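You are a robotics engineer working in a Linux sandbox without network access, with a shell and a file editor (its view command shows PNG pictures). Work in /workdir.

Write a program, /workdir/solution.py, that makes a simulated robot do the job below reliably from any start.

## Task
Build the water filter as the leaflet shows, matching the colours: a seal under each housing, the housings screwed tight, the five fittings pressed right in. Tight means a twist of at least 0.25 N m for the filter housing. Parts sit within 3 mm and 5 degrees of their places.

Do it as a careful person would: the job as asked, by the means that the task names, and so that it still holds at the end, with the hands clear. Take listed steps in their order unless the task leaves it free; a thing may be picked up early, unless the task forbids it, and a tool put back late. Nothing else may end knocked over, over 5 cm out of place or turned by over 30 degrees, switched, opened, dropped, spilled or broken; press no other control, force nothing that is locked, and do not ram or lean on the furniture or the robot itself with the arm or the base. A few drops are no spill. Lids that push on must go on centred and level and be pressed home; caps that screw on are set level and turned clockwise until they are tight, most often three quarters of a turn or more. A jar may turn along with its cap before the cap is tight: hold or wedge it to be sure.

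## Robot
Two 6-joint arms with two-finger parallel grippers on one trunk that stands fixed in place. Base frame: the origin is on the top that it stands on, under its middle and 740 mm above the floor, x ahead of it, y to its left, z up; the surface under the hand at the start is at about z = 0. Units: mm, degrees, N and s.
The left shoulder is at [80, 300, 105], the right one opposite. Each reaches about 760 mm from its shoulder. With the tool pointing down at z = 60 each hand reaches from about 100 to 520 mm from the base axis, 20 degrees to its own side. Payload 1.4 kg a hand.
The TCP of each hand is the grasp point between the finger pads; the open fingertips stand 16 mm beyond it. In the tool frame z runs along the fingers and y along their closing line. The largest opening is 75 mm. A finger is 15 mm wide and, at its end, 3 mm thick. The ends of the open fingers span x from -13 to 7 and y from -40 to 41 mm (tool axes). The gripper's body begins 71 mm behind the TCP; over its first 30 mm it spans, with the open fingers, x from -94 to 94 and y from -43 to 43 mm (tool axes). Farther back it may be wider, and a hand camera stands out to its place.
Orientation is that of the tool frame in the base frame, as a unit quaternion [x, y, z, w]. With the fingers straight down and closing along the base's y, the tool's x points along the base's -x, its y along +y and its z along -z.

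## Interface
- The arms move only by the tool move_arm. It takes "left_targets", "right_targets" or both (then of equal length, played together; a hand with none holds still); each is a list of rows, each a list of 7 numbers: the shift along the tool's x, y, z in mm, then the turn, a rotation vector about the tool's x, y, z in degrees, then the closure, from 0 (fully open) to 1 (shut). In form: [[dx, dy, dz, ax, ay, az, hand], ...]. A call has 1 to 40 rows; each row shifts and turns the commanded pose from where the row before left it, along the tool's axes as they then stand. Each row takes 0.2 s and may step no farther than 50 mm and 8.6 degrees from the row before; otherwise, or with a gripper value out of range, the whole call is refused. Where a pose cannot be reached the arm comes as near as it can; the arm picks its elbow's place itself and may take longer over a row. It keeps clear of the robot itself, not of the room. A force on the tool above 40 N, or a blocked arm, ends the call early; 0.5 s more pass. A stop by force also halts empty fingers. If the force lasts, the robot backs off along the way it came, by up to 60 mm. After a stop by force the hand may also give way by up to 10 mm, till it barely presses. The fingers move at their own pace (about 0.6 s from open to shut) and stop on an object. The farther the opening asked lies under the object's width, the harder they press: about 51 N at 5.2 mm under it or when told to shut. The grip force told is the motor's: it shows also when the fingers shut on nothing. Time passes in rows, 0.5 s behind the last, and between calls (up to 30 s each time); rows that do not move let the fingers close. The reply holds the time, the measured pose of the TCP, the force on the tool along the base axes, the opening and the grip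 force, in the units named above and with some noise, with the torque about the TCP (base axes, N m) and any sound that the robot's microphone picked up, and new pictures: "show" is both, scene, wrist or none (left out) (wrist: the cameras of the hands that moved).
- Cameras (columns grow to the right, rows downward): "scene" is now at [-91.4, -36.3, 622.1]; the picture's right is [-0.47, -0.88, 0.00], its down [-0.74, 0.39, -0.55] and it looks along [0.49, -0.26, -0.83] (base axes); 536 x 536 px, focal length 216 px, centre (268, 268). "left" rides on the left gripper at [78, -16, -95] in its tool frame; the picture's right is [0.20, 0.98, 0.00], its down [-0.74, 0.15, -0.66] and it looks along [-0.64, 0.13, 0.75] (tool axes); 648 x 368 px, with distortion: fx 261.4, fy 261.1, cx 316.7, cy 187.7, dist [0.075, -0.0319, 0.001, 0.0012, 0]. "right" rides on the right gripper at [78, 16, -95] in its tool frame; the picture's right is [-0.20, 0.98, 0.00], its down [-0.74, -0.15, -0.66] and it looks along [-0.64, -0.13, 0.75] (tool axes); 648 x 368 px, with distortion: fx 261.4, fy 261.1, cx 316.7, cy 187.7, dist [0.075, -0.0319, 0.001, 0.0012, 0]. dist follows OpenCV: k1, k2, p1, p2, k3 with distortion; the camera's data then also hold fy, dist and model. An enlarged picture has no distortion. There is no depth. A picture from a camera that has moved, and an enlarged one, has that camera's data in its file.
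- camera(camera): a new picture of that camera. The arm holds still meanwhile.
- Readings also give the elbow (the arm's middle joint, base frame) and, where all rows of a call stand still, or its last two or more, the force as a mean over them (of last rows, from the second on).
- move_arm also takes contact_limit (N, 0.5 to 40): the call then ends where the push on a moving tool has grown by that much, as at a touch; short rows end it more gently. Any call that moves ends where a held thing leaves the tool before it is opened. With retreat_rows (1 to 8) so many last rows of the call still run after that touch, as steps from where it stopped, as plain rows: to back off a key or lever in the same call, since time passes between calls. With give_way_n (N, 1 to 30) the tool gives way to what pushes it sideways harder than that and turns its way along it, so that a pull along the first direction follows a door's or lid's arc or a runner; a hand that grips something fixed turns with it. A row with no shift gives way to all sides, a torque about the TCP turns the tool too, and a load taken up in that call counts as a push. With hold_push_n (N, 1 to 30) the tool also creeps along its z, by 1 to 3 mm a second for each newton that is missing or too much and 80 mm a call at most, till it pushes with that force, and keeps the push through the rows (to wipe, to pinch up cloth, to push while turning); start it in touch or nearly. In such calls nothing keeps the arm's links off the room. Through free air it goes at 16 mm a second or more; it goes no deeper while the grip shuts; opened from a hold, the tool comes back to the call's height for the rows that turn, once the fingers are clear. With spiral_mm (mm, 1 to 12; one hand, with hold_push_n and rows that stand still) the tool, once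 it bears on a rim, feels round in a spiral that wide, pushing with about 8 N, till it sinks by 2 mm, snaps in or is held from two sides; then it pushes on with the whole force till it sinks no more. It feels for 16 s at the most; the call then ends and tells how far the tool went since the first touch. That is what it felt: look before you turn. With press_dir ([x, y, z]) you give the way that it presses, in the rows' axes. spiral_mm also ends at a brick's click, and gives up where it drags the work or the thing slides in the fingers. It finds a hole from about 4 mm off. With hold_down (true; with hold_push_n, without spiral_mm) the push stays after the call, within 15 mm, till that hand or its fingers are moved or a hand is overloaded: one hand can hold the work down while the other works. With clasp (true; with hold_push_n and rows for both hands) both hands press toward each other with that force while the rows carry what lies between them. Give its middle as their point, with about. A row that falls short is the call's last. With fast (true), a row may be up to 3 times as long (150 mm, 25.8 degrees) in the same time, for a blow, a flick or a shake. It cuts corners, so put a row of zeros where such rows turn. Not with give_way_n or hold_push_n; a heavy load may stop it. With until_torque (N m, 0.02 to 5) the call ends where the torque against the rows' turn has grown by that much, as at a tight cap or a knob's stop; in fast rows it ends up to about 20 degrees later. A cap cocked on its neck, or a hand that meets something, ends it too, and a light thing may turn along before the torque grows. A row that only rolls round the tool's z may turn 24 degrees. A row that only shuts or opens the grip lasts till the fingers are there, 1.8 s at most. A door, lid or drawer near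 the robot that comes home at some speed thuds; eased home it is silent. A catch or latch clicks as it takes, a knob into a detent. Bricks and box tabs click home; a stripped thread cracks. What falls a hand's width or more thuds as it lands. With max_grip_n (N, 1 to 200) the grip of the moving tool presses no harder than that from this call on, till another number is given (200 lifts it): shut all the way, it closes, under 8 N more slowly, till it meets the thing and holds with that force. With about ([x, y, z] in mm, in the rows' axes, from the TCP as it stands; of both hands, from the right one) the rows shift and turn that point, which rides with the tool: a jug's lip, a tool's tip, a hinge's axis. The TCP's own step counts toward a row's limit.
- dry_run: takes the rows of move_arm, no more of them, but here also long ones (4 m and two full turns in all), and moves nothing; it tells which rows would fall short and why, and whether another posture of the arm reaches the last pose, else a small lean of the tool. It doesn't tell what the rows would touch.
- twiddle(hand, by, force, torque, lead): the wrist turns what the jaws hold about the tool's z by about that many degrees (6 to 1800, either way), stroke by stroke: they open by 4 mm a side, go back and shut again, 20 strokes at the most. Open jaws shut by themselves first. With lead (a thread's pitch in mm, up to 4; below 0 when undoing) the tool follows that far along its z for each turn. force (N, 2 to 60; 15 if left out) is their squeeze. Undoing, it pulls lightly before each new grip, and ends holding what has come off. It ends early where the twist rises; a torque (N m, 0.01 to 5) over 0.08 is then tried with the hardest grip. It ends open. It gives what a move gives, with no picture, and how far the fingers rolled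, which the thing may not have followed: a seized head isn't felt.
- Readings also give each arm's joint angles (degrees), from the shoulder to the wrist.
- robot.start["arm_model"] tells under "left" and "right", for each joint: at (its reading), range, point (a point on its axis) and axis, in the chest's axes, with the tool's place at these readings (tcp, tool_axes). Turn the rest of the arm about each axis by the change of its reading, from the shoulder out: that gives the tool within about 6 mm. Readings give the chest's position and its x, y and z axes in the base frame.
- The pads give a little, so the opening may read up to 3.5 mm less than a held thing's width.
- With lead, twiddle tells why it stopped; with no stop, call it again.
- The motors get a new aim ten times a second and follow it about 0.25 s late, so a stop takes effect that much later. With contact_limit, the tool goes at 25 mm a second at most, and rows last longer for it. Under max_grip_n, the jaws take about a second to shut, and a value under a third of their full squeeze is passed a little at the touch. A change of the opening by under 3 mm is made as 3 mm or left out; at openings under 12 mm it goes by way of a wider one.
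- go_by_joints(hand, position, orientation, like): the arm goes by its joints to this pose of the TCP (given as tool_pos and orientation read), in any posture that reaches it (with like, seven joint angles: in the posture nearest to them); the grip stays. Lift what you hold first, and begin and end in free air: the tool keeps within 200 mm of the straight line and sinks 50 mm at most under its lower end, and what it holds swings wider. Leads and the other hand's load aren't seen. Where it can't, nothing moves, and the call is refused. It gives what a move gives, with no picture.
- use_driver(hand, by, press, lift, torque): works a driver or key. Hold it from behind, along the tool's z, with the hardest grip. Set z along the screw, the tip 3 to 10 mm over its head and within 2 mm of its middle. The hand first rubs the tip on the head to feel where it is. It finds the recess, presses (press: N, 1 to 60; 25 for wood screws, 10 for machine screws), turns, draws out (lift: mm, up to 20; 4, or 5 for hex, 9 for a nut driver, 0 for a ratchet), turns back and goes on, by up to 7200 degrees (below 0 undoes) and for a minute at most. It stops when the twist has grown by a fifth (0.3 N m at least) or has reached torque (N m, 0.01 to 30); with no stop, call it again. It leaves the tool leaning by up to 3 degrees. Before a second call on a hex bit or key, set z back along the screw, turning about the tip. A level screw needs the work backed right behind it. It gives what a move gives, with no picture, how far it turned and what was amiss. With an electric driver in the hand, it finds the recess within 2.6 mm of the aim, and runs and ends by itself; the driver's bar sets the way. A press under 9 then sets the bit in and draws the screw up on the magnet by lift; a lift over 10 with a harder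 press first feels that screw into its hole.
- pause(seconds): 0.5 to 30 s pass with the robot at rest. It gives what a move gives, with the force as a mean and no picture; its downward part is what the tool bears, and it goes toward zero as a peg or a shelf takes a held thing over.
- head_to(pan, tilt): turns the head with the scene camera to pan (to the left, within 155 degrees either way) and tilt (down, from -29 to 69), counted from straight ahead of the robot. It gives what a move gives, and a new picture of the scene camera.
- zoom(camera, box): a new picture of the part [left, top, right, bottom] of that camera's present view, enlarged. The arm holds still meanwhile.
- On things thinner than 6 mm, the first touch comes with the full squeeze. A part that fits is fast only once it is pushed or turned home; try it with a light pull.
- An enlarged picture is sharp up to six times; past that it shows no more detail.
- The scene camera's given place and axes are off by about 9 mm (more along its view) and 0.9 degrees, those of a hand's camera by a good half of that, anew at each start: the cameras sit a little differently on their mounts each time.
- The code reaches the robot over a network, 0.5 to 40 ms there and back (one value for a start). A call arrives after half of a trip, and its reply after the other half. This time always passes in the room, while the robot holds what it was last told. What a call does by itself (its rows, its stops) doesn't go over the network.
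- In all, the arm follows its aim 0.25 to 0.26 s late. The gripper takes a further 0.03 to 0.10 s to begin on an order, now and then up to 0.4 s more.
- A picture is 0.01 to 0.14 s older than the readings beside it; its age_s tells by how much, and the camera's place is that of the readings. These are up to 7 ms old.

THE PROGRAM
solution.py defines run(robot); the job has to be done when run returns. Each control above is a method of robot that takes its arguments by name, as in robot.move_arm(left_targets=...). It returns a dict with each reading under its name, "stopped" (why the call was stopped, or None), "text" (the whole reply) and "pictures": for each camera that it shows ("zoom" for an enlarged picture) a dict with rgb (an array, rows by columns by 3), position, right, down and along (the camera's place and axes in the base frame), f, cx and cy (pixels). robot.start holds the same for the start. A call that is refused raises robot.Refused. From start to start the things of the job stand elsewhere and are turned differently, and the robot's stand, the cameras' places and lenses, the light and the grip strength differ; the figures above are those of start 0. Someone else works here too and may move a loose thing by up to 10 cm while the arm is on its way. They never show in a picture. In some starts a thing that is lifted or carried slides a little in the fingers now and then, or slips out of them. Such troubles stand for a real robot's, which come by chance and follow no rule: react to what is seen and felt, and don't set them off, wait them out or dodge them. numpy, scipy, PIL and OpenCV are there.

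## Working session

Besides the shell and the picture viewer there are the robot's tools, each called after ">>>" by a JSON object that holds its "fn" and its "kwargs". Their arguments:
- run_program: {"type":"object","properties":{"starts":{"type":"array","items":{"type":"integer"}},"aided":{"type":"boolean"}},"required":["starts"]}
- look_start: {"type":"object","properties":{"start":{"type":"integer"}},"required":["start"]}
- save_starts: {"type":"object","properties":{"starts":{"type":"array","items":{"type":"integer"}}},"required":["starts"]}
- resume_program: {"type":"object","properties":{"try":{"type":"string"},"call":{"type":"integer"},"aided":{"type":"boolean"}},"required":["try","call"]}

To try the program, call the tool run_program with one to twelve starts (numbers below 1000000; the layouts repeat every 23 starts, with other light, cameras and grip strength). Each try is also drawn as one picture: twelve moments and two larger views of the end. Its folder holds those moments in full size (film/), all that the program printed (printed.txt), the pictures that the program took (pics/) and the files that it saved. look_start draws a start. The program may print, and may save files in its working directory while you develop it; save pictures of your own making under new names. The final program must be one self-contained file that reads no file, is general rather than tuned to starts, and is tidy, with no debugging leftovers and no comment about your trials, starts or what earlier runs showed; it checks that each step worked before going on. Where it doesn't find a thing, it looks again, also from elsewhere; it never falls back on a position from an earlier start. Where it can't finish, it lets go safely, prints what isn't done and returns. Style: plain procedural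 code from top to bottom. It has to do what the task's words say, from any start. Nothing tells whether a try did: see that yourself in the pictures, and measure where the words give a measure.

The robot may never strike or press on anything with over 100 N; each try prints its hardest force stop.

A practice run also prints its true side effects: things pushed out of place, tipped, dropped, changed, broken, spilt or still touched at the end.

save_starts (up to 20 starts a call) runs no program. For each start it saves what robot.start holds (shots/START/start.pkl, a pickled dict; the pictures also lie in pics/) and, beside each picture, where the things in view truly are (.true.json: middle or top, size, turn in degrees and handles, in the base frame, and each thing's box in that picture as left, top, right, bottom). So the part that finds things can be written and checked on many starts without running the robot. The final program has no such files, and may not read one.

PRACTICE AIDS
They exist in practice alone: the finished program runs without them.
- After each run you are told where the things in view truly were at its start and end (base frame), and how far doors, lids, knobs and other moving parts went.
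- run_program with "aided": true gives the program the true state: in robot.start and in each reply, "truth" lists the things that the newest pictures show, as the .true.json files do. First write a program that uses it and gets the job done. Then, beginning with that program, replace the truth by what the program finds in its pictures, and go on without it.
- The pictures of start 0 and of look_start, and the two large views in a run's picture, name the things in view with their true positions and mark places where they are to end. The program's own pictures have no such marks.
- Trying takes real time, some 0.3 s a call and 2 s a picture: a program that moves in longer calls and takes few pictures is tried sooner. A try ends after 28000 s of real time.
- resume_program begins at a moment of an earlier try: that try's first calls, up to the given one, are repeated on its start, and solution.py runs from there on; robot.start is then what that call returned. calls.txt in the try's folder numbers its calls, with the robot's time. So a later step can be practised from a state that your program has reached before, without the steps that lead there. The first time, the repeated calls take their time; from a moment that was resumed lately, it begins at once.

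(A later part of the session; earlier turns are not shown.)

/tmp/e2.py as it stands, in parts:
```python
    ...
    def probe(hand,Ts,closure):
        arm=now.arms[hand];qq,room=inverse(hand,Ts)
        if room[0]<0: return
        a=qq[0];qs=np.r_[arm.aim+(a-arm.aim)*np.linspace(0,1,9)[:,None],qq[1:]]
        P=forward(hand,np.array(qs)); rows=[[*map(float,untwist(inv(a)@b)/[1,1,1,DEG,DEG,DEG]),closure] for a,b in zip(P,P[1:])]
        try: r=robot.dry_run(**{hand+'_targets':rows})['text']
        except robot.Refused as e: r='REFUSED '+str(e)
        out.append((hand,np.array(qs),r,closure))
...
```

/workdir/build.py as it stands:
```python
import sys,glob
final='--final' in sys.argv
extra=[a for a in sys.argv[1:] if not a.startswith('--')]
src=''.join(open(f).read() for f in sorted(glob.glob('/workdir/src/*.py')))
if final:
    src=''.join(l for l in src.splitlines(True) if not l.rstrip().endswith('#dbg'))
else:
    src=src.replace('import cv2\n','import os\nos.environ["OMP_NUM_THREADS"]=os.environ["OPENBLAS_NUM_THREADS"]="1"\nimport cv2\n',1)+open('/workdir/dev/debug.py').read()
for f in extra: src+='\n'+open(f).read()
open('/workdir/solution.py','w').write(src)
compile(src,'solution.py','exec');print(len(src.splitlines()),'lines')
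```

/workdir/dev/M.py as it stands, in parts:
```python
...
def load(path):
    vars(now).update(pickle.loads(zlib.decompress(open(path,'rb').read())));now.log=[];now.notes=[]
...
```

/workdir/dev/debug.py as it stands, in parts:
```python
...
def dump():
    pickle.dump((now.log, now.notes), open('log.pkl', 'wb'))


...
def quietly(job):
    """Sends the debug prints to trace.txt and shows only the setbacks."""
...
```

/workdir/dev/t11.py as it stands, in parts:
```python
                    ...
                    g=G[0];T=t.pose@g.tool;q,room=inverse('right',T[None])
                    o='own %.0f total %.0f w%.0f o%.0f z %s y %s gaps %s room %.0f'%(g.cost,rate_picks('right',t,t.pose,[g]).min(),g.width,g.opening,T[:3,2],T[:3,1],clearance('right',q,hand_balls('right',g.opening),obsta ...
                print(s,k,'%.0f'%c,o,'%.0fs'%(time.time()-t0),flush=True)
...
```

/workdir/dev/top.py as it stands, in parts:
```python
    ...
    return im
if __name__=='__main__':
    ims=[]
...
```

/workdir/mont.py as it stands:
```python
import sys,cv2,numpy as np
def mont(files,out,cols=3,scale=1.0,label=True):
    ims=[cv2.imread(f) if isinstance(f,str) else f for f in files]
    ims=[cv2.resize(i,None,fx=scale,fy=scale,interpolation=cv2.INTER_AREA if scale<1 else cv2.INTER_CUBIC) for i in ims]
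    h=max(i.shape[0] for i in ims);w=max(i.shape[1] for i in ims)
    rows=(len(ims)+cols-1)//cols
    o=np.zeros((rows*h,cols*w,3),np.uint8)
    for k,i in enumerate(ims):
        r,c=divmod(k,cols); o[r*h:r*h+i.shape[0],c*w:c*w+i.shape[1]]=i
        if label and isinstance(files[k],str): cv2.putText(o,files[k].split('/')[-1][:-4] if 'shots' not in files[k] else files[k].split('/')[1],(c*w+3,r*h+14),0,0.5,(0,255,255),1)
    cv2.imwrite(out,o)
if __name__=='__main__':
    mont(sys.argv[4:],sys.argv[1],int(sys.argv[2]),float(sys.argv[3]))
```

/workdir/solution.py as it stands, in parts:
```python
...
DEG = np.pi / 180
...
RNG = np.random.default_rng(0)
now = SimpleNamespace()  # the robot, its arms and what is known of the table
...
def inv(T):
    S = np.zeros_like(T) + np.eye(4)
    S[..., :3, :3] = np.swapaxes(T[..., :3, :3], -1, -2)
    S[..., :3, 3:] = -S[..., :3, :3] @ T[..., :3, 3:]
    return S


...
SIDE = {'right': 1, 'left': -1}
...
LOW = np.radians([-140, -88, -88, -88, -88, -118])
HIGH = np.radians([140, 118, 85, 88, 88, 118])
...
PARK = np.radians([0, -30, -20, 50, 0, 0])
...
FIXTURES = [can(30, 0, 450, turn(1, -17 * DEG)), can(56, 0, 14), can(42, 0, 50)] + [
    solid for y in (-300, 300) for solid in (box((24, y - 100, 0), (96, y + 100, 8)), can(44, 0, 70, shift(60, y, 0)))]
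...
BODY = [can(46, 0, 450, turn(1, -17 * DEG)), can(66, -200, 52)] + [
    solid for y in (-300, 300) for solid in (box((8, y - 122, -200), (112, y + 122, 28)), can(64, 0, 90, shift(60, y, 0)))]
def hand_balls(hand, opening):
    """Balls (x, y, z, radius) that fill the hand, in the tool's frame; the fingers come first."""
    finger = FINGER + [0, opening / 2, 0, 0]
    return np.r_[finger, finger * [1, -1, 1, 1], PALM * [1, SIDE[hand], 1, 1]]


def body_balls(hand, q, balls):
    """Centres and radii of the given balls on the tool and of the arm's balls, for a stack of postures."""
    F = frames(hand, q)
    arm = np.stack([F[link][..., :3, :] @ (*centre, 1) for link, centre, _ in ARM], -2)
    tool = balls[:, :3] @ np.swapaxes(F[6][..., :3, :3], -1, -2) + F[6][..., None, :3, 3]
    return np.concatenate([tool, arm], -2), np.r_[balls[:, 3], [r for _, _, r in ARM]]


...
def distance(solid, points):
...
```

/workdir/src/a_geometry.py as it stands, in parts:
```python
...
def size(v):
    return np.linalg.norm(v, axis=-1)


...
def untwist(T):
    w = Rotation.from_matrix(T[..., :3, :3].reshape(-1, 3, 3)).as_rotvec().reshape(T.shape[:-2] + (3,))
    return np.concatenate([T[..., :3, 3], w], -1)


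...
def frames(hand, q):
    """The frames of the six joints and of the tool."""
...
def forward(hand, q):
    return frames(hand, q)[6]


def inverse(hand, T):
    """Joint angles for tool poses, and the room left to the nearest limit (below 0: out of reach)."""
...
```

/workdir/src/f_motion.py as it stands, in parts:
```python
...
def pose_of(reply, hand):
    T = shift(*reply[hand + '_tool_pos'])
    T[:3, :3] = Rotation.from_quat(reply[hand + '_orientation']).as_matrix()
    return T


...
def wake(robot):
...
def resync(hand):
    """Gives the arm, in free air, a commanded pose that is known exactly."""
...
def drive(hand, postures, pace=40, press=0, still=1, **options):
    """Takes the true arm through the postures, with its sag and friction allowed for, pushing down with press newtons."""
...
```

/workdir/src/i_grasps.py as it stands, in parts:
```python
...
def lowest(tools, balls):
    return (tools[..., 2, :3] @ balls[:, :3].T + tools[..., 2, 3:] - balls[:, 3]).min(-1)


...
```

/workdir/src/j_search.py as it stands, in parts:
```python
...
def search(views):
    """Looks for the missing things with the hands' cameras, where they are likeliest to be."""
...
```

View /tmp/a.png

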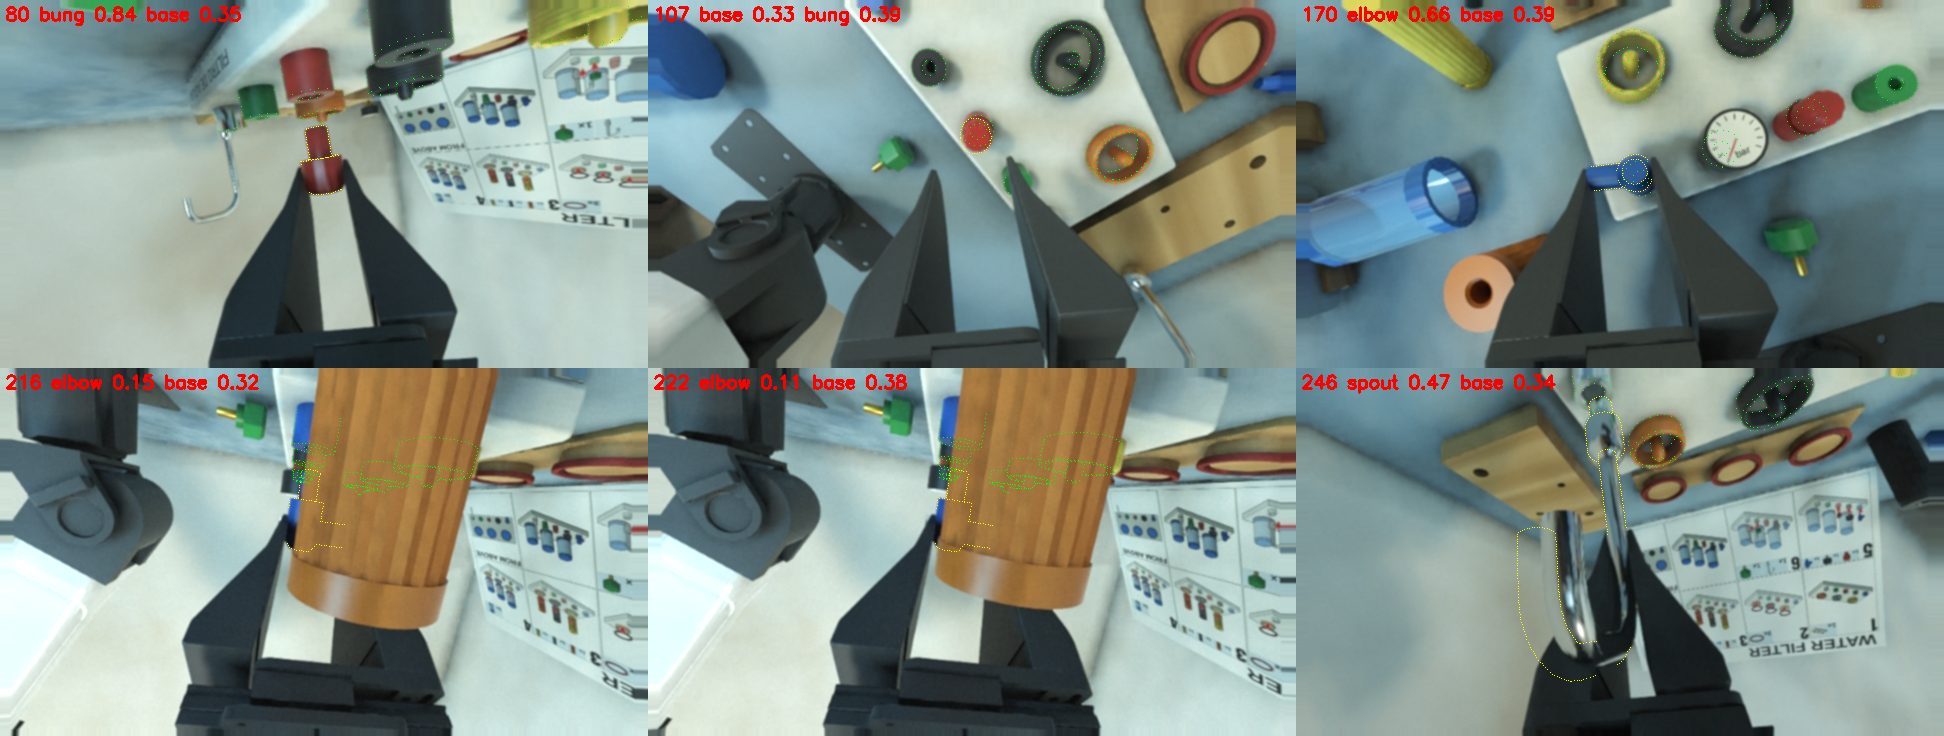

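```bash
cd /workdir; python dev/fits.py 036_start13 477 483 485 487 496 501; cat > /tmp/v.py <<'E'
exec(open('/workdir/dev/M.py').read())
log,notes=pickle.load(open('runs/036_start0/log.pkl','rb'))
load('runs/036_start0/state_165.pkl')
for i in (173,174,176,185,186):
    r=log[i][2];q=inverse('right',pose_of(r,'right'))[0]
    print(i,log[i][0],q/DEG,r['right_tool_pos'],r['text'].count('body'))
    balls=hand_balls('right',32);c,rad=body_balls('right',q,balls)
    D=np.array([distance(s,c)-rad for s in BODY]);D[:,len(balls):len(balls)+2]=99;k=np.unravel_index(D.argmin(),D.shape);print('   ',D.min(),k,len(balls),c[k[1]], 'wrist',frames('right',q)[4][:3,3])
    own=size(c[:len(balls),None]-c[None,len(balls):len(balls)+7])-rad[:len(balls),None]-rad[None,len(balls):len(balls)+7];k=np.unravel_index(own.argmin(),own.shape);print('   own',own.min(),k,balls[k[0]])
E
python /tmp/v.py
```

```text
173 move_arm [ 76.04 -30.63  62.06  56.23 -45.62 -96.11] [238.1, -203.1, 96.9] 0
    28.32493943984575 (np.int64(3), np.int64(76)) 94 [ 124.02 -216.36   89.75] wrist [  91.09 -174.96  181.68]
   own 37.664881819535324 (np.int64(76), np.int64(0)) [-83.  32. -73.  13.]
174 move_arm [ 76.42 -29.12  65.55  50.89 -46.86 -96.74] [239.1, -202.6, 83.0] 1
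    28.3135227327231 (np.int64(3), np.int64(76)) 94 [ 125.38 -217.44   73.58] wrist [  90.   -175.82  164.5 ]
   own 42.02495531463306 (np.int64(76), np.int64(0)) [-83.  32. -73.  13.]
176 move_arm [ 76.42 -29.13  65.53  50.92 -46.86 -96.74] [239.1, -202.6, 83.1] 1
    28.313522732723257 (np.int64(3), np.int64(76)) 94 [ 125.38 -217.44   73.68] wrist [  90.   -175.82  164.6 ]
   own 41.991230665083904 (np.int64(76), np.int64(0)) [-83.  32. -73.  13.]
185 move_arm [ 94.29 -26.23  61.01  66.35 -45.23 -76.7 ] [200.5, -191.4, 95.6] 0
    13.574362664123427 (np.int64(3), np.int64(76)) 94 [  87.97 -213.85   86.97] wrist [  50.7  -175.88  178.73]
   own 23.672570020134444 (np.int64(76), np.int64(0)) [-83.  32. -73.  13.]
186 move_arm [ 94.52 -25.56  61.32  65.4  -45.35 -76.06] [200.1, -190.1, 93.3] 1
    15.083748059417118 (np.int64(3), np.int64(76)) 94 [  87.52 -212.13   84.16] wrist [  50.1  -174.74  176.09]
   own 25.787908831221344 (np.int64(76), np.int64(0)) [-83.  32. -73.  13.]
```

View /tmp/a.png

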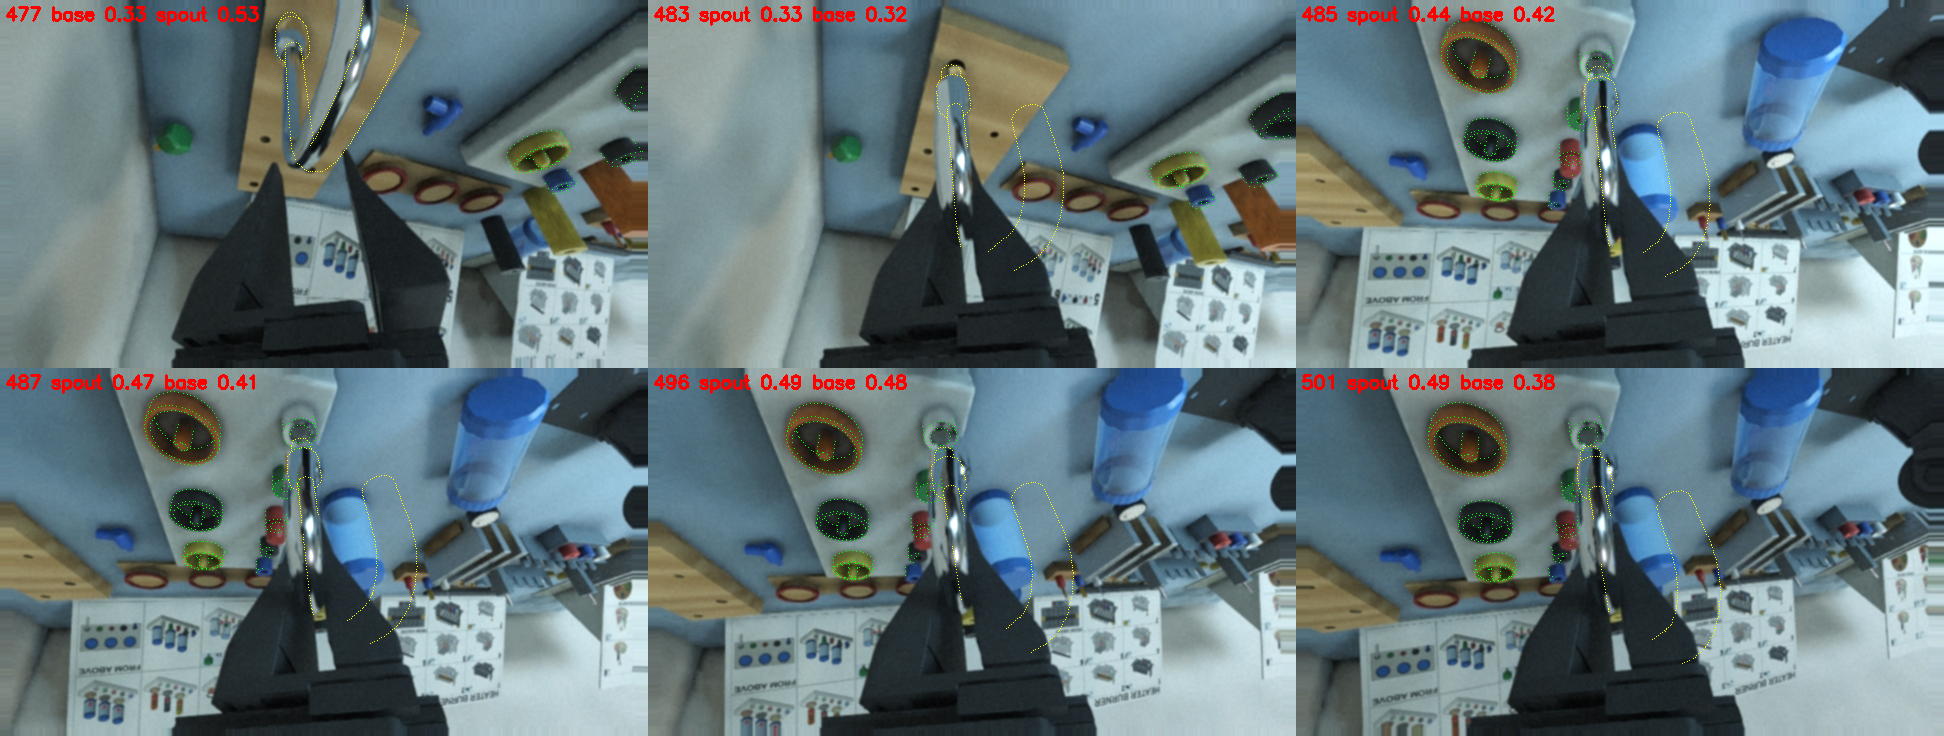

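```bash
cd /workdir; ls runs/035_start22 dev; cat dev/x_probe*.py 2>/dev/null | head -60; head -c 2500 runs/035_start22/trace.txt; python - <<'E'
import pickle
log,notes=pickle.load(open('/workdir/runs/036_start0/log.pkl','rb'))
for i in (174,176): print(log[i][2]['text'][-520:]); print(len(log[i][1]['right_targets']))
E
```

```text
dev:
L.py
M.py
W.py
armfit.py
ba.py
base0.py
crops.py
debug.py
ed.py
fake.py
fitbase.py
fitparts.py
fitparts2.py
fits.py
k0.py
kin0.py
l.py
parts0.py
resume.py
stiff.py
surv.pkl
t10.py
t11.py
t12.py
t3.py
top.py
truth.py
vis0.py
x_fit.py

runs/035_start22:
calls.txt
film
film.png
log.pkl
pics
printed.txt
probe.pkl
solution.py
trace.txt
que: [-0.18, 0.19, -0.11]
right_opening: 31.8
right_grip_force: 51.5
right_joint angles: [76.5, -29.0, 0.0, 155.5, 50.9, 136.9, -96.6]
right_elbow: [35.0, -404.8, 336.1]
right hand out of reach, approached as far as the arm can: row 13 (row 13: the arm would meet the robot's body; short by 4.0 mm and 1.0 degrees)
right joints allow a turn about the tool's z of: [90.0, -20.0]
chest position: [-0.2, 0.1, 105.0]
chest axes: [[1.0, 0.0, 0.0001], [0.0, 1.0, -0.0001], [-0.0001, 0.0001, 1.0]]
head pan, tilt: [-14.9, 55.9]
16
torque: [-0.14, 0.1, -0.05]
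right_opening: 31.8
right_grip_force: 51.1
right_joint angles: [76.5, -29.1, 0.0, 155.5, 50.9, 136.9, -96.6]
right_elbow: [35.0, -404.8, 336.1]
right hand out of reach, approached as far as the arm can: row 2 (row 2: the arm would meet the robot's body; short by 3.0 mm and 0.0 degrees)
right joints allow a turn about the tool's z of: [90.0, -20.0]
chest position: [-0.2, 0.1, 105.0]
chest axes: [[1.0, 0.0, 0.0001], [0.0, 1.0, -0.0001], [-0.0001, 0.0001, 1.0]]
head pan, tilt: [-14.9, 55.9]
7
```

```bash
cd /workdir; tail -40 runs/035_start22/solution.py | cut -c1-220; python - <<'E'
import pickle
P=pickle.load(open('/workdir/runs/035_start22/probe.pkl','rb'))
print(len(P)); 
for p in P[:3]: print(str(p)[-700:])
print([str(p)[-900:] for p in P if 'body' in str(p)][:2])
E
```

```text
        sys.stdout = out
        dump()
        lines = [l for l in open('trace.txt') if l.startswith(('Setback', 'Not done', 'CRASH'))]
        print(''.join([l[9:] for l in lines if l.startswith('Setback')][:6] + [l for l in lines if l.startswith('Not')][:1] + [l for l in lines if l.startswith('CRASH')]), 'calls', len(now.log), 'cpu %.0f' % time.process


if 'run' in globals():
    real_run = run

    def run(robot):
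        quietly(lambda: real_run(robot))

import re
def go(robot):
    wake(robot)
    for hand in SIDE:
        resync(hand); drive(hand,[PARK])
    out=[]
    def probe(hand,Ts,closure):
        arm=now.arms[hand];qq,room=inverse(hand,Ts)
        if room[0]<0: return
        a=qq[0];qs=np.r_[arm.aim+(a-arm.aim)*np.linspace(0,1,9)[:,None],qq[1:]]
        P=forward(hand,np.array(qs)); rows=[[*map(float,untwist(inv(a)@b)/[1,1,1,DEG,DEG,DEG]),closure] for a,b in zip(P,P[1:])]
        try: r=robot.dry_run(**{hand+'_targets':rows})['text']
        except robot.Refused as e: r='REFUSED '+str(e)
        out.append((hand,np.array(qs),r,closure))
    for y in (-60,-120,-170,120):
        for x in (0,40,80,120,160,200):
            hand='left' if y<0 else 'right'
            probe(hand,shift(x,y,150-np.arange(33)*7)@turn(2,-SIDE[hand]*-np.pi/2)@turn(1,np.pi),1.)
    # leaning hand as at the sockets, sinking
    for hand in SIDE:
      for y in (-8,-62,-116,-170,-224):
        for x in (220,250,280):
          for lean in (50,60):
            for yaw in (0,30*SIDE[hand]):
              probe(hand,shift(x,y,130-np.arange(33)*5)@turn(2,yaw*DEG)@turn(1,np.pi-lean*DEG)@turn(2,np.pi),.73)
    pickle.dump(out,open('probe.pkl','wb'))
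def run(robot):
    quietly(lambda: go(robot))
47
       -1.59383057],
       [ 1.55598866,  0.49140794,  0.70154042,  0.36020336, -0.87253398,
        -1.59383057],
       [ 1.55598866,  0.50877392,  0.7036108 ,  0.340767  , -0.87253398,
        -1.59383057],
       [ 1.55598866,  0.52638703,  0.70526323,  0.32150145, -0.87253398,
        -1.59383057],
       [ 1.55598866,  0.54423541,  0.7064967 ,  0.3024196 , -0.87253398,
        -1.59383057]]), "right hand would fall short: row 29, 30, 31, 32, 33, 34, 35, 36, 37, 38, 39, 40 (row 29: the arm would meet the robot's body; short by 4.0 mm and 0.0 degrees; no clear posture reaches the last pose from here; it does with the tool turned by [-7.0, 11.0, -8.0] degrees about the base axes)", 0.73)
9140993,  0.60060646,  0.6895772 ,  0.31629879, -1.04682969,
        -1.52958663],
       [ 1.59140993,  0.61893875,  0.68928527,  0.29825843, -1.04682969,
        -1.52958663],
       [ 1.59140993,  0.63744816,  0.68857672,  0.28045757, -1.04682969,
        -1.52958663],
       [ 1.59140993,  0.65612255,  0.68745199,  0.2629079 , -1.04682969,
        -1.52958663]]), "right hand would fall short: row 21, 22, 23, 24, 25, 26, 27, 28, 29, 30, 31, 32, 33, 34, 35, 36, 37, 38, 39, 40 (row 21: the arm would meet the robot's body; short by 6.0 mm and 0.0 degrees; no clear posture reaches the last pose from here; it does with the tool turned by [-15.0, 0.0, -26.0] degrees about the base axes)", 0.73)
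],
       [ 1.45378482,  0.42500741,  0.72442362,  0.28312186, -0.86455447,
        -1.75167066],
       [ 1.45378482,  0.44204089,  0.72773386,  0.26277815, -0.86455447,
        -1.75167066],
       [ 1.45378482,  0.45936262,  0.73062427,  0.24256601, -0.86455447,
        -1.75167066],
       [ 1.45378482,  0.47696091,  0.73309295,  0.22249903, -0.86455447,
        -1.75167066],
       [ 1.45378482,  0.49482366,  0.73513823,  0.20259101, -0.86455447,
        -1.75167066],
       [ 1.45378482,  0.51293836,  0.73675872,  0.18285582, -0.86455447,
        -1.75167066],
       [ 1.45378482,  0.53129218,  0.73795331,  0.16330741, -0.86455447,
        -1.75167066]]), 'every row is in reach', 0.73)
['7253398,\n        -1.59383057],\n       [ 1.55598866,  0.45746328,  0.69615121,  0.39953723, -0.87253398,\n        -1.59383057],\n       [ 1.55598866,  0.47430065,  0.69905338,  0.37979768, -0.87253398,\n        -1.59383057],\n       [ 1.55598866,  0.49140794,  0.70154042,  0.36020336, -0.87253398,\n        -1.59383057],\n       [ 1.55598866,  0.50877392,  0.7036108 ,  0.340767  , -0.87253398,\n        -1.59383057],\n       [ 1.55598866,  0.52638703,  0.70526323,  0.32150145, -0.87253398,\n        -1.59383057],\n       [ 1.55598866,  0.54423541,  0.7064967 ,  0.3024196 , -0.87253398,\n        -1.59383057]]), "right hand would fall short: row 29, 30, 31, 32, 33, 34, 35, 36, 37, 38, 39, 40 (row 29: the arm would meet the robot\'s body; short by 4.0 mm and 0.0 degrees; no clear posture reaches the last pose from here; it does with the tool turned by [-7.0, 11.0, -8.0] degrees about the base axes)", 0.73)', '     [ 1.59140993,  0.56452155,  0.68891078,  0.35305012, -1.04682969,\n        -1.52958663],\n       [ 1.59140993,  0.58246338,  0.68945235,  0.33456672, -1.04682969,\n        -1.52958663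],\n       [ 1.59140993,  0.60060646,  0.6895772 ,  0.31629879, -1.04682969,\n        -1.52958663],\n       [ 1.59140993,  0.61893875,  0.68928527,  0.29825843, -1.04682969,\n        -1.52958663],\n       [ 1.59140993,  0.63744816,  0.68857672,  0.28045757, -1.04682969,\n        -1.52958663],\n       [ 1.59140993,  0.65612255,  0.68745199,  0.2629079 , -1.04682969,\n        -1.52958663]]), "right hand would fall short: row 21, 22, 23, 24, 25, 26, 27, 28, 29, 30, 31, 32, 33, 34, 35, 36, 37, 38, 39, 40 (row 21: the arm would meet the robot\'s body; short by 6.0 mm and 0.0 degrees; no clear posture reaches the last pose from here; it does with the tool turned by [-15.0, 0.0, -26.0] degrees about the base axes)", 0.73)']
```

```bash
cd /workdir; cat > dev/x_probe.py <<'E'
def go(robot):
    wake(robot)
    for hand in SIDE:
        resync(hand); drive(hand,[PARK])
    out=[]
    for hand,count in (('right',520),('left',130)):
        q=RNG.uniform(LOW,HIGH,(400000,6));T=forward(hand,q)
        ok=(T[:,2,3]>8)&(T[:,2,3]<170)&(T[:,0,3]>30)&(T[:,2,2]<-.15)&(T[:,1,3]*SIDE[hand]>-640)
        q=q[ok];qi,room=inverse(hand,T[ok]);q=q[(room>2*DEG)&(size(qi-q)<.01)]
        balls=hand_balls(hand,30);q=q[lowest(forward(hand,q),balls)>0][:20000]
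        c,rad=body_balls(hand,q,balls[::2]);n=len(balls[::2])
        D=np.min([np.delete(distance(s,c)-rad,[n,n+1,n+2],1).min(1) for s in BODY],0)
        own=(size(c[:,:n:3,None]-c[:,None,n:n+5])-rad[:n:3,None]-rad[n:n+5]).min((1,2))
        g=np.minimum(D,own-20);q=q[(g>-25)&(g<35)][:count]
        for a in q:
            arm=now.arms[hand];s=np.r_[np.linspace(0,.65,9),np.linspace(.65,1,33)[1:]]
            start=arm.aim;qs=start+(a-start)*s[:,None]
            qs[:,[0,4,5]]=(start+(a-start)*np.minimum(s[:,None]/.65,1))[:,[0,4,5]]
            P=forward(hand,qs);closure=float(RNG.choice([0,.6,1]));rows=[[*map(float,untwist(inv(a)@b)/[1,1,1,DEG,DEG,DEG]),closure] for a,b in zip(P,P[1:])]
            try: r=robot.dry_run(**{hand+'_targets':rows})['text']
            except robot.Refused as e: r='REFUSED '+str(e)
            out.append((hand,qs,r,closure))
    pickle.dump(out,open('probe.pkl','wb'))
def run(robot):
    quietly(lambda: go(robot))
E
python build.py dev/x_probe.py
```

```text
2078 lines
```

>>> {"fn": "run_program", "kwargs": {"starts": [22]}}

```text
start 22: the program ran to its end; ended at 32 s after 654 calls; force stops 0; side effects: none; picture: runs/037_start22/film.png
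truly, at the start (base frame, mm): filter base middle [293.0, -115.0, 27.0], turned -90.0 degrees; seal ring middle [426.0, -28.0, 19.0], turned 90.0 degrees; sediment cartridge middle [138.0, -73.0, 48.0], turned 131.0 degrees; seal ring middle [426.0, -115.0, 19.0], turned 90.0 degrees; carbon cartridge middle [512.0, 23.0, 48.0], turned 30.0 degrees; seal ring middle [426.0, -202.0, 19.0], turned 90.0 degrees; resin cartridge middle [273.0, 86.0, 48.0], turned -132.0 degrees; filter housing middle [144.0, 61.0, 28.0], turned -22.0 degrees; filter housing middle [362.0, 106.0, 28.0], turned 146.0 degrees; filter housing middle [475.0, 154.0, 28.0], turned 40.0 degrees; inlet elbow middle [499.0, -261.0, 8.0], turned -90.0 degrees; pressure gauge middle [609.0, -357.0, 19.0], turned -109.0 degrees; drain bung middle [494.0, -111.0, 11.0], turned -88.0 degrees; tap knob middle [413.0, -408.0, 15.0], turned -66.0 degrees; swan spout middle [258.0, -360.0, 75.0], turned -90.0 degrees; pilot nozzle middle [398.0, 300.0, 38.0], turned 90.0 degrees
truly, at the end (base frame, mm): filter base middle [293.0, -115.0, 27.0], turned -90.0 degrees; seal ring middle [426.0, -28.0, 19.0], turned 90.0 degrees; sediment cartridge middle [138.0, -73.0, 48.0], turned 131.0 degrees; seal ring middle [426.0, -115.0, 19.0], turned 90.0 degrees; carbon cartridge middle [512.0, 23.0, 48.0], turned 30.0 degrees; seal ring middle [426.0, -202.0, 19.0], turned 90.0 degrees; resin cartridge middle [273.0, 86.0, 48.0], turned -132.0 degrees; filter housing middle [144.0, 61.0, 28.0], turned -22.0 degrees; filter housing middle [362.0, 106.0, 28.0], turned 146.0 degrees; filter housing middle [475.0, 154.0, 28.0], turned 40.0 degrees; inlet elbow middle [499.0, -261.0, 8.0], turned -90.0 degrees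; pressure gauge middle [609.0, -357.0, 19.0], turned -109.0 degrees; drain bung middle [494.0, -111.0, 11.0], turned -88.0 degrees; tap knob middle [413.0, -408.0, 15.0], turned -66.0 degrees; swan spout middle [258.0, -360.0, 75.0], turned -90.0 degrees
 calls 4 cpu 7
```

```bash
cd /workdir; cat > dev/p1.py <<'E'
exec(open('/workdir/dev/M.py').read());import re,collections
P=pickle.load(open('runs/037_start22/probe.pkl','rb'))
print(collections.Counter(re.sub(r'[-\d.,\[\] ]+',' ',r)[:110] for _,_,r,_ in P).most_common(8))
FREE=[];HIT=[]
for h,qs,r,c in P:
    m=re.search(r"\(row (\d+): the arm would meet the robot's body; short by ([\d.]+) mm",r)
    if m:
        k=int(m[1]);FREE+=[(h,q,c) for q in qs[max(k-4,1):k]];HIT.append((h,qs[k],c,float(m[2]),qs[k-1]))
    elif r.startswith('every'): FREE+=[(h,q,c) for q in qs[-9::4]]
print(len(FREE),len(HIT))
pickle.dump((FREE,HIT),open('/tmp/hit.pkl','wb'))
def feats(h,q):
    balls=hand_balls(h,30);c,rad=body_balls(h,q,balls);n=len(balls)
    D=np.array([np.delete(distance(s,c)-rad,[n,n+1,n+2]) for s in FIXTURES]);k=np.unravel_index(D.argmin(),D.shape)
    own=size(c[:n,None]-c[None,n:n+6])-rad[:n,None]-rad[None,n:n+6];j=np.unravel_index(own.argmin(),own.shape)
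    return D.min(),k[0],(balls[k[1],:3].round() if k[1]<n else 'arm%d'%(k[1]-n+3)),own.min(),balls[j[0],:3].round(),j[1]
if __name__=='__main__':
  for h,q,c,s,_ in HIT[:400:9]:
    f=feats(h,q);print(h[0],(q/DEG).round(),c,s,'fix %.0f'%f[0],*f[1:3],'own %.0f'%f[3],*f[4:])
E
python dev/p1.py
```

```text
[("right hand would fall short: row (row : the arm would meet the robot's body; short by mm and degrees; no clear", 279), ('every row is in reach', 251), ("left hand would fall short: row (row : the arm would meet the robot's body; short by mm and degrees; no clear ", 65), ('right hand would fall short: row (row : the arm would meet the other arm; short by mm and degrees; no clear po', 30), ("right hand would fall short: row (row : the arm would meet the robot's body; short by mm and degrees; another ", 14), ("left hand would fall short: row (row : the arm would meet the robot's body; short by mm and degrees; another p", 6), ('left hand would fall short: row (row : the arm would meet the other arm; short by mm and degrees; no clear pos', 5)]
2209 364
r [-117.  -22.   69.   -3.   70.  -10.] 1.0 7.0 fix 31 3 [ 83.  17. -99.] own 70 [ 83.  17. -99.] 0
r [-116.  -13.   68.   45.   60.  113.] 0.6 8.0 fix 37 3 [-83.   0. -73.] own 50 [ -44.    0. -135.] 0
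r [ 99. -20.  73.  44. -69. -87.] 0.6 9.0 fix 37 3 [-83.   0. -73.] own 26 [ -44.    0. -166.] 0
r [-13.  -2.  62.  59. -48. -64.] 0.6 6.0 fix 29 3 [-79.  28. -53.] own 45 [-57.  32. -73.] 0
r [-71.  20.  49.  79.  39.  27.] 0.0 8.0 fix 23 3 [-83. -32. -73.] own 41 [ -4. -32. -73.] 1
r [ 42. -61.  79.  32.  44.  61.] 0.0 7.0 fix 62 3 [-43. -28. -53.] own 17 [ -44.    0. -166.] 0
r [-87.   1.  50.  76.  33.  79.] 0.0 4.0 fix 38 4 [-79. -28. -53.] own 28 [-83. -32. -73.] 0
r [  5. -55.  75.  49.  66.   2.] 0.6 5.0 fix 34 4 [ 83.  17. -99.] own 11 [ -44.    0. -166.] 0
r [ 30. -53.  53.  44.  34. -22.] 0.6 6.0 fix 54 4 [ 83.  17. -99.] own 8 [ 83.  17. -99.] 0
r [124. -14.  21.  62. -64. -22.] 0.0 44.0 fix -10 0 arm12 own 100 [ 83.  17. -99.] 3
r [ 19. -40.  51.  76. -23. 106.] 0.0 8.0 fix 55 4 [ -2. -24. -31.] own 24 [-25. -28. -53.] 0
r [ 136.  -28.   47.   82.  -26. -107.] 1.0 7.0 fix 64 4 [-79.  28. -53.] own 19 [-79.  28. -53.] 0
r [-51.  -6.  44.  73. -14.  80.] 0.0 4.0 fix 31 3 [ -7. -17.  14.] own 48 [ -6. -28. -53.] 0
r [ 28. -38.  60.  44.  74.  -9.] 0.6 6.0 fix 55 4 [ 83.  17. -99.] own 16 [ 83.  17. -99.] 0
r [ 79. -36.  75.  -4.   8.  30.] 1.0 4.0 fix 12 2 [ 5. 17. 14.] own 78 [ -44.    0. -166.] 0
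r [-67. -74.  81.  33.  33. -77.] 1.0 3.0 fix 5 0 arm5 own 6 [ -44.    0. -166.] 0
r [-23.   6.  59.  63. -55. -34.] 1.0 7.0 fix 25 3 [-79.  28. -53.] own 43 [ 83.  17. -99.] 2
r [ 91. -58.  56.  66. -13. -65.] 0.6 5.0 fix 67 4 [ -5.  27. -43.] own 27 [-30.  32. -73.] 0
r [-19. -41.  53.  71. -16. -80.] 0.0 4.0 fix 59 4 [-59.  27. -43.] own 27 [-61.  28. -53.] 0
r [-71.   7.  64.  79.  60.  20.] 1.0 6.0 fix 29 4 [-83. -32. -73.] own 23 [ -44.    0. -105.] 0
r [-88.   1.  42.  70.  -7.   3.] 0.6 5.0 fix 18 3 [-3. 17. 14.] own -3 [ 83.  17. -99.] 1
r [-45. -35.  68.  28. -58.  25.] 1.0 5.0 fix 15 3 [ 83.  17. -99.] own 44 [ 83.  17. -99.] 0
r [-93. -59.  49.  60.  60. -45.] 1.0 5.0 fix 60 4 [ 83.  17. -99.] own 5 [ 83.  17. -99.] 0
r [ 68. -49.  54.  40. -21.  -3.] 0.0 8.0 fix 51 4 [ 83.  17. -99.] own 9 [ 83.  17. -99.] 0
r [-79. -13.  44.  81. -13.  50.] 1.0 7.0 fix 19 4 [  5. -17.  14.] own 13 [  1. -21. -11.] 0
r [-61. -36.  57.  65.  30.  15.] 1.0 6.0 fix 47 4 [ -6. -28. -53.] own 17 [ -4. -32. -73.] 0
r [ 94.  25.   5.  67. -30. -68.] 1.0 6.0 fix 31 2 [-79.  28. -53.] own 185 [ 83.  17. -99.] 5
r [ 25. -30.  71.  47.  66.  70.] 0.0 7.0 fix 43 3 [-79. -28. -53.] own 31 [ -44.    0. -166.] 0
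r [105. -32.  35.  40.  -7. -85.] 1.0 6.0 fix 9 0 [-79. -28. -53.] own 184 [ -44.    0. -166.] 2
r [ 94.  -1.  17.  50. -49.  76.] 0.0 4.0 fix 11 0 [ 83.  17. -99.] own 208 [ -44.    0. -166.] 5
r [-18. -44.  40.  82.  38. -32.] 0.6 4.0 fix 95 4 [  5. -17.  14.] own -9 [ 83.  17. -99.] 2
r [110. -20.  35.  49. -43.  26.] 0.0 4.0 fix 4 0 arm12 own 93 [ 83.  17. -99.] 0
r [-38. -20.  53.  68.  -1.  69.] 0.0 8.0 fix 43 4 [ -5. -27. -43.] own 27 [ -6. -28. -53.] 0
l [-106.   -9.   21.   72.   45.  -32.] 0.6 3.0 fix -3 0 arm12 own 87 [ 83. -17. -99.] 1
l [-137.  -30.   37.   27.   67.   82.] 0.0 26.0 fix -0 0 [-79.  28. -53.] own 168 [ 83. -17. -99.] 3
l [ 29. -60.  72.  56.  54.  86.] 0.0 5.0 fix 39 6 [-83. -32. -73.] own 15 [ -44.    0. -135.] 0
l [ 43.  -9.  50.  76.  45. -94.] 0.6 7.0 fix 43 5 [ 5. 17. 14.] own 37 [ -4.  32. -73.] 0
l [-112.  -12.   33.   56.   65.   22.] 1.0 24.0 fix -26 0 arm12 own 82 [ 83. -17. -99.] 2
l [  40.  -68.   76.   50.  -53. -101.] 0.6 5.0 fix 37 6 [-83.  32. -73.] own 6 [ -44.    0. -135.] 0
l [-71. -34.  65.   7. -52.  82.] 1.0 9.0 fix 33 0 [ -7. -17.  14.] own 112 [ -44.    0. -166.] 0
l [-77. -33.  59.  13. -44.  89.] 0.0 5.0 fix 28 0 [-10. -17.  10.] own 130 [ -44.    0. -166.] 0
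```

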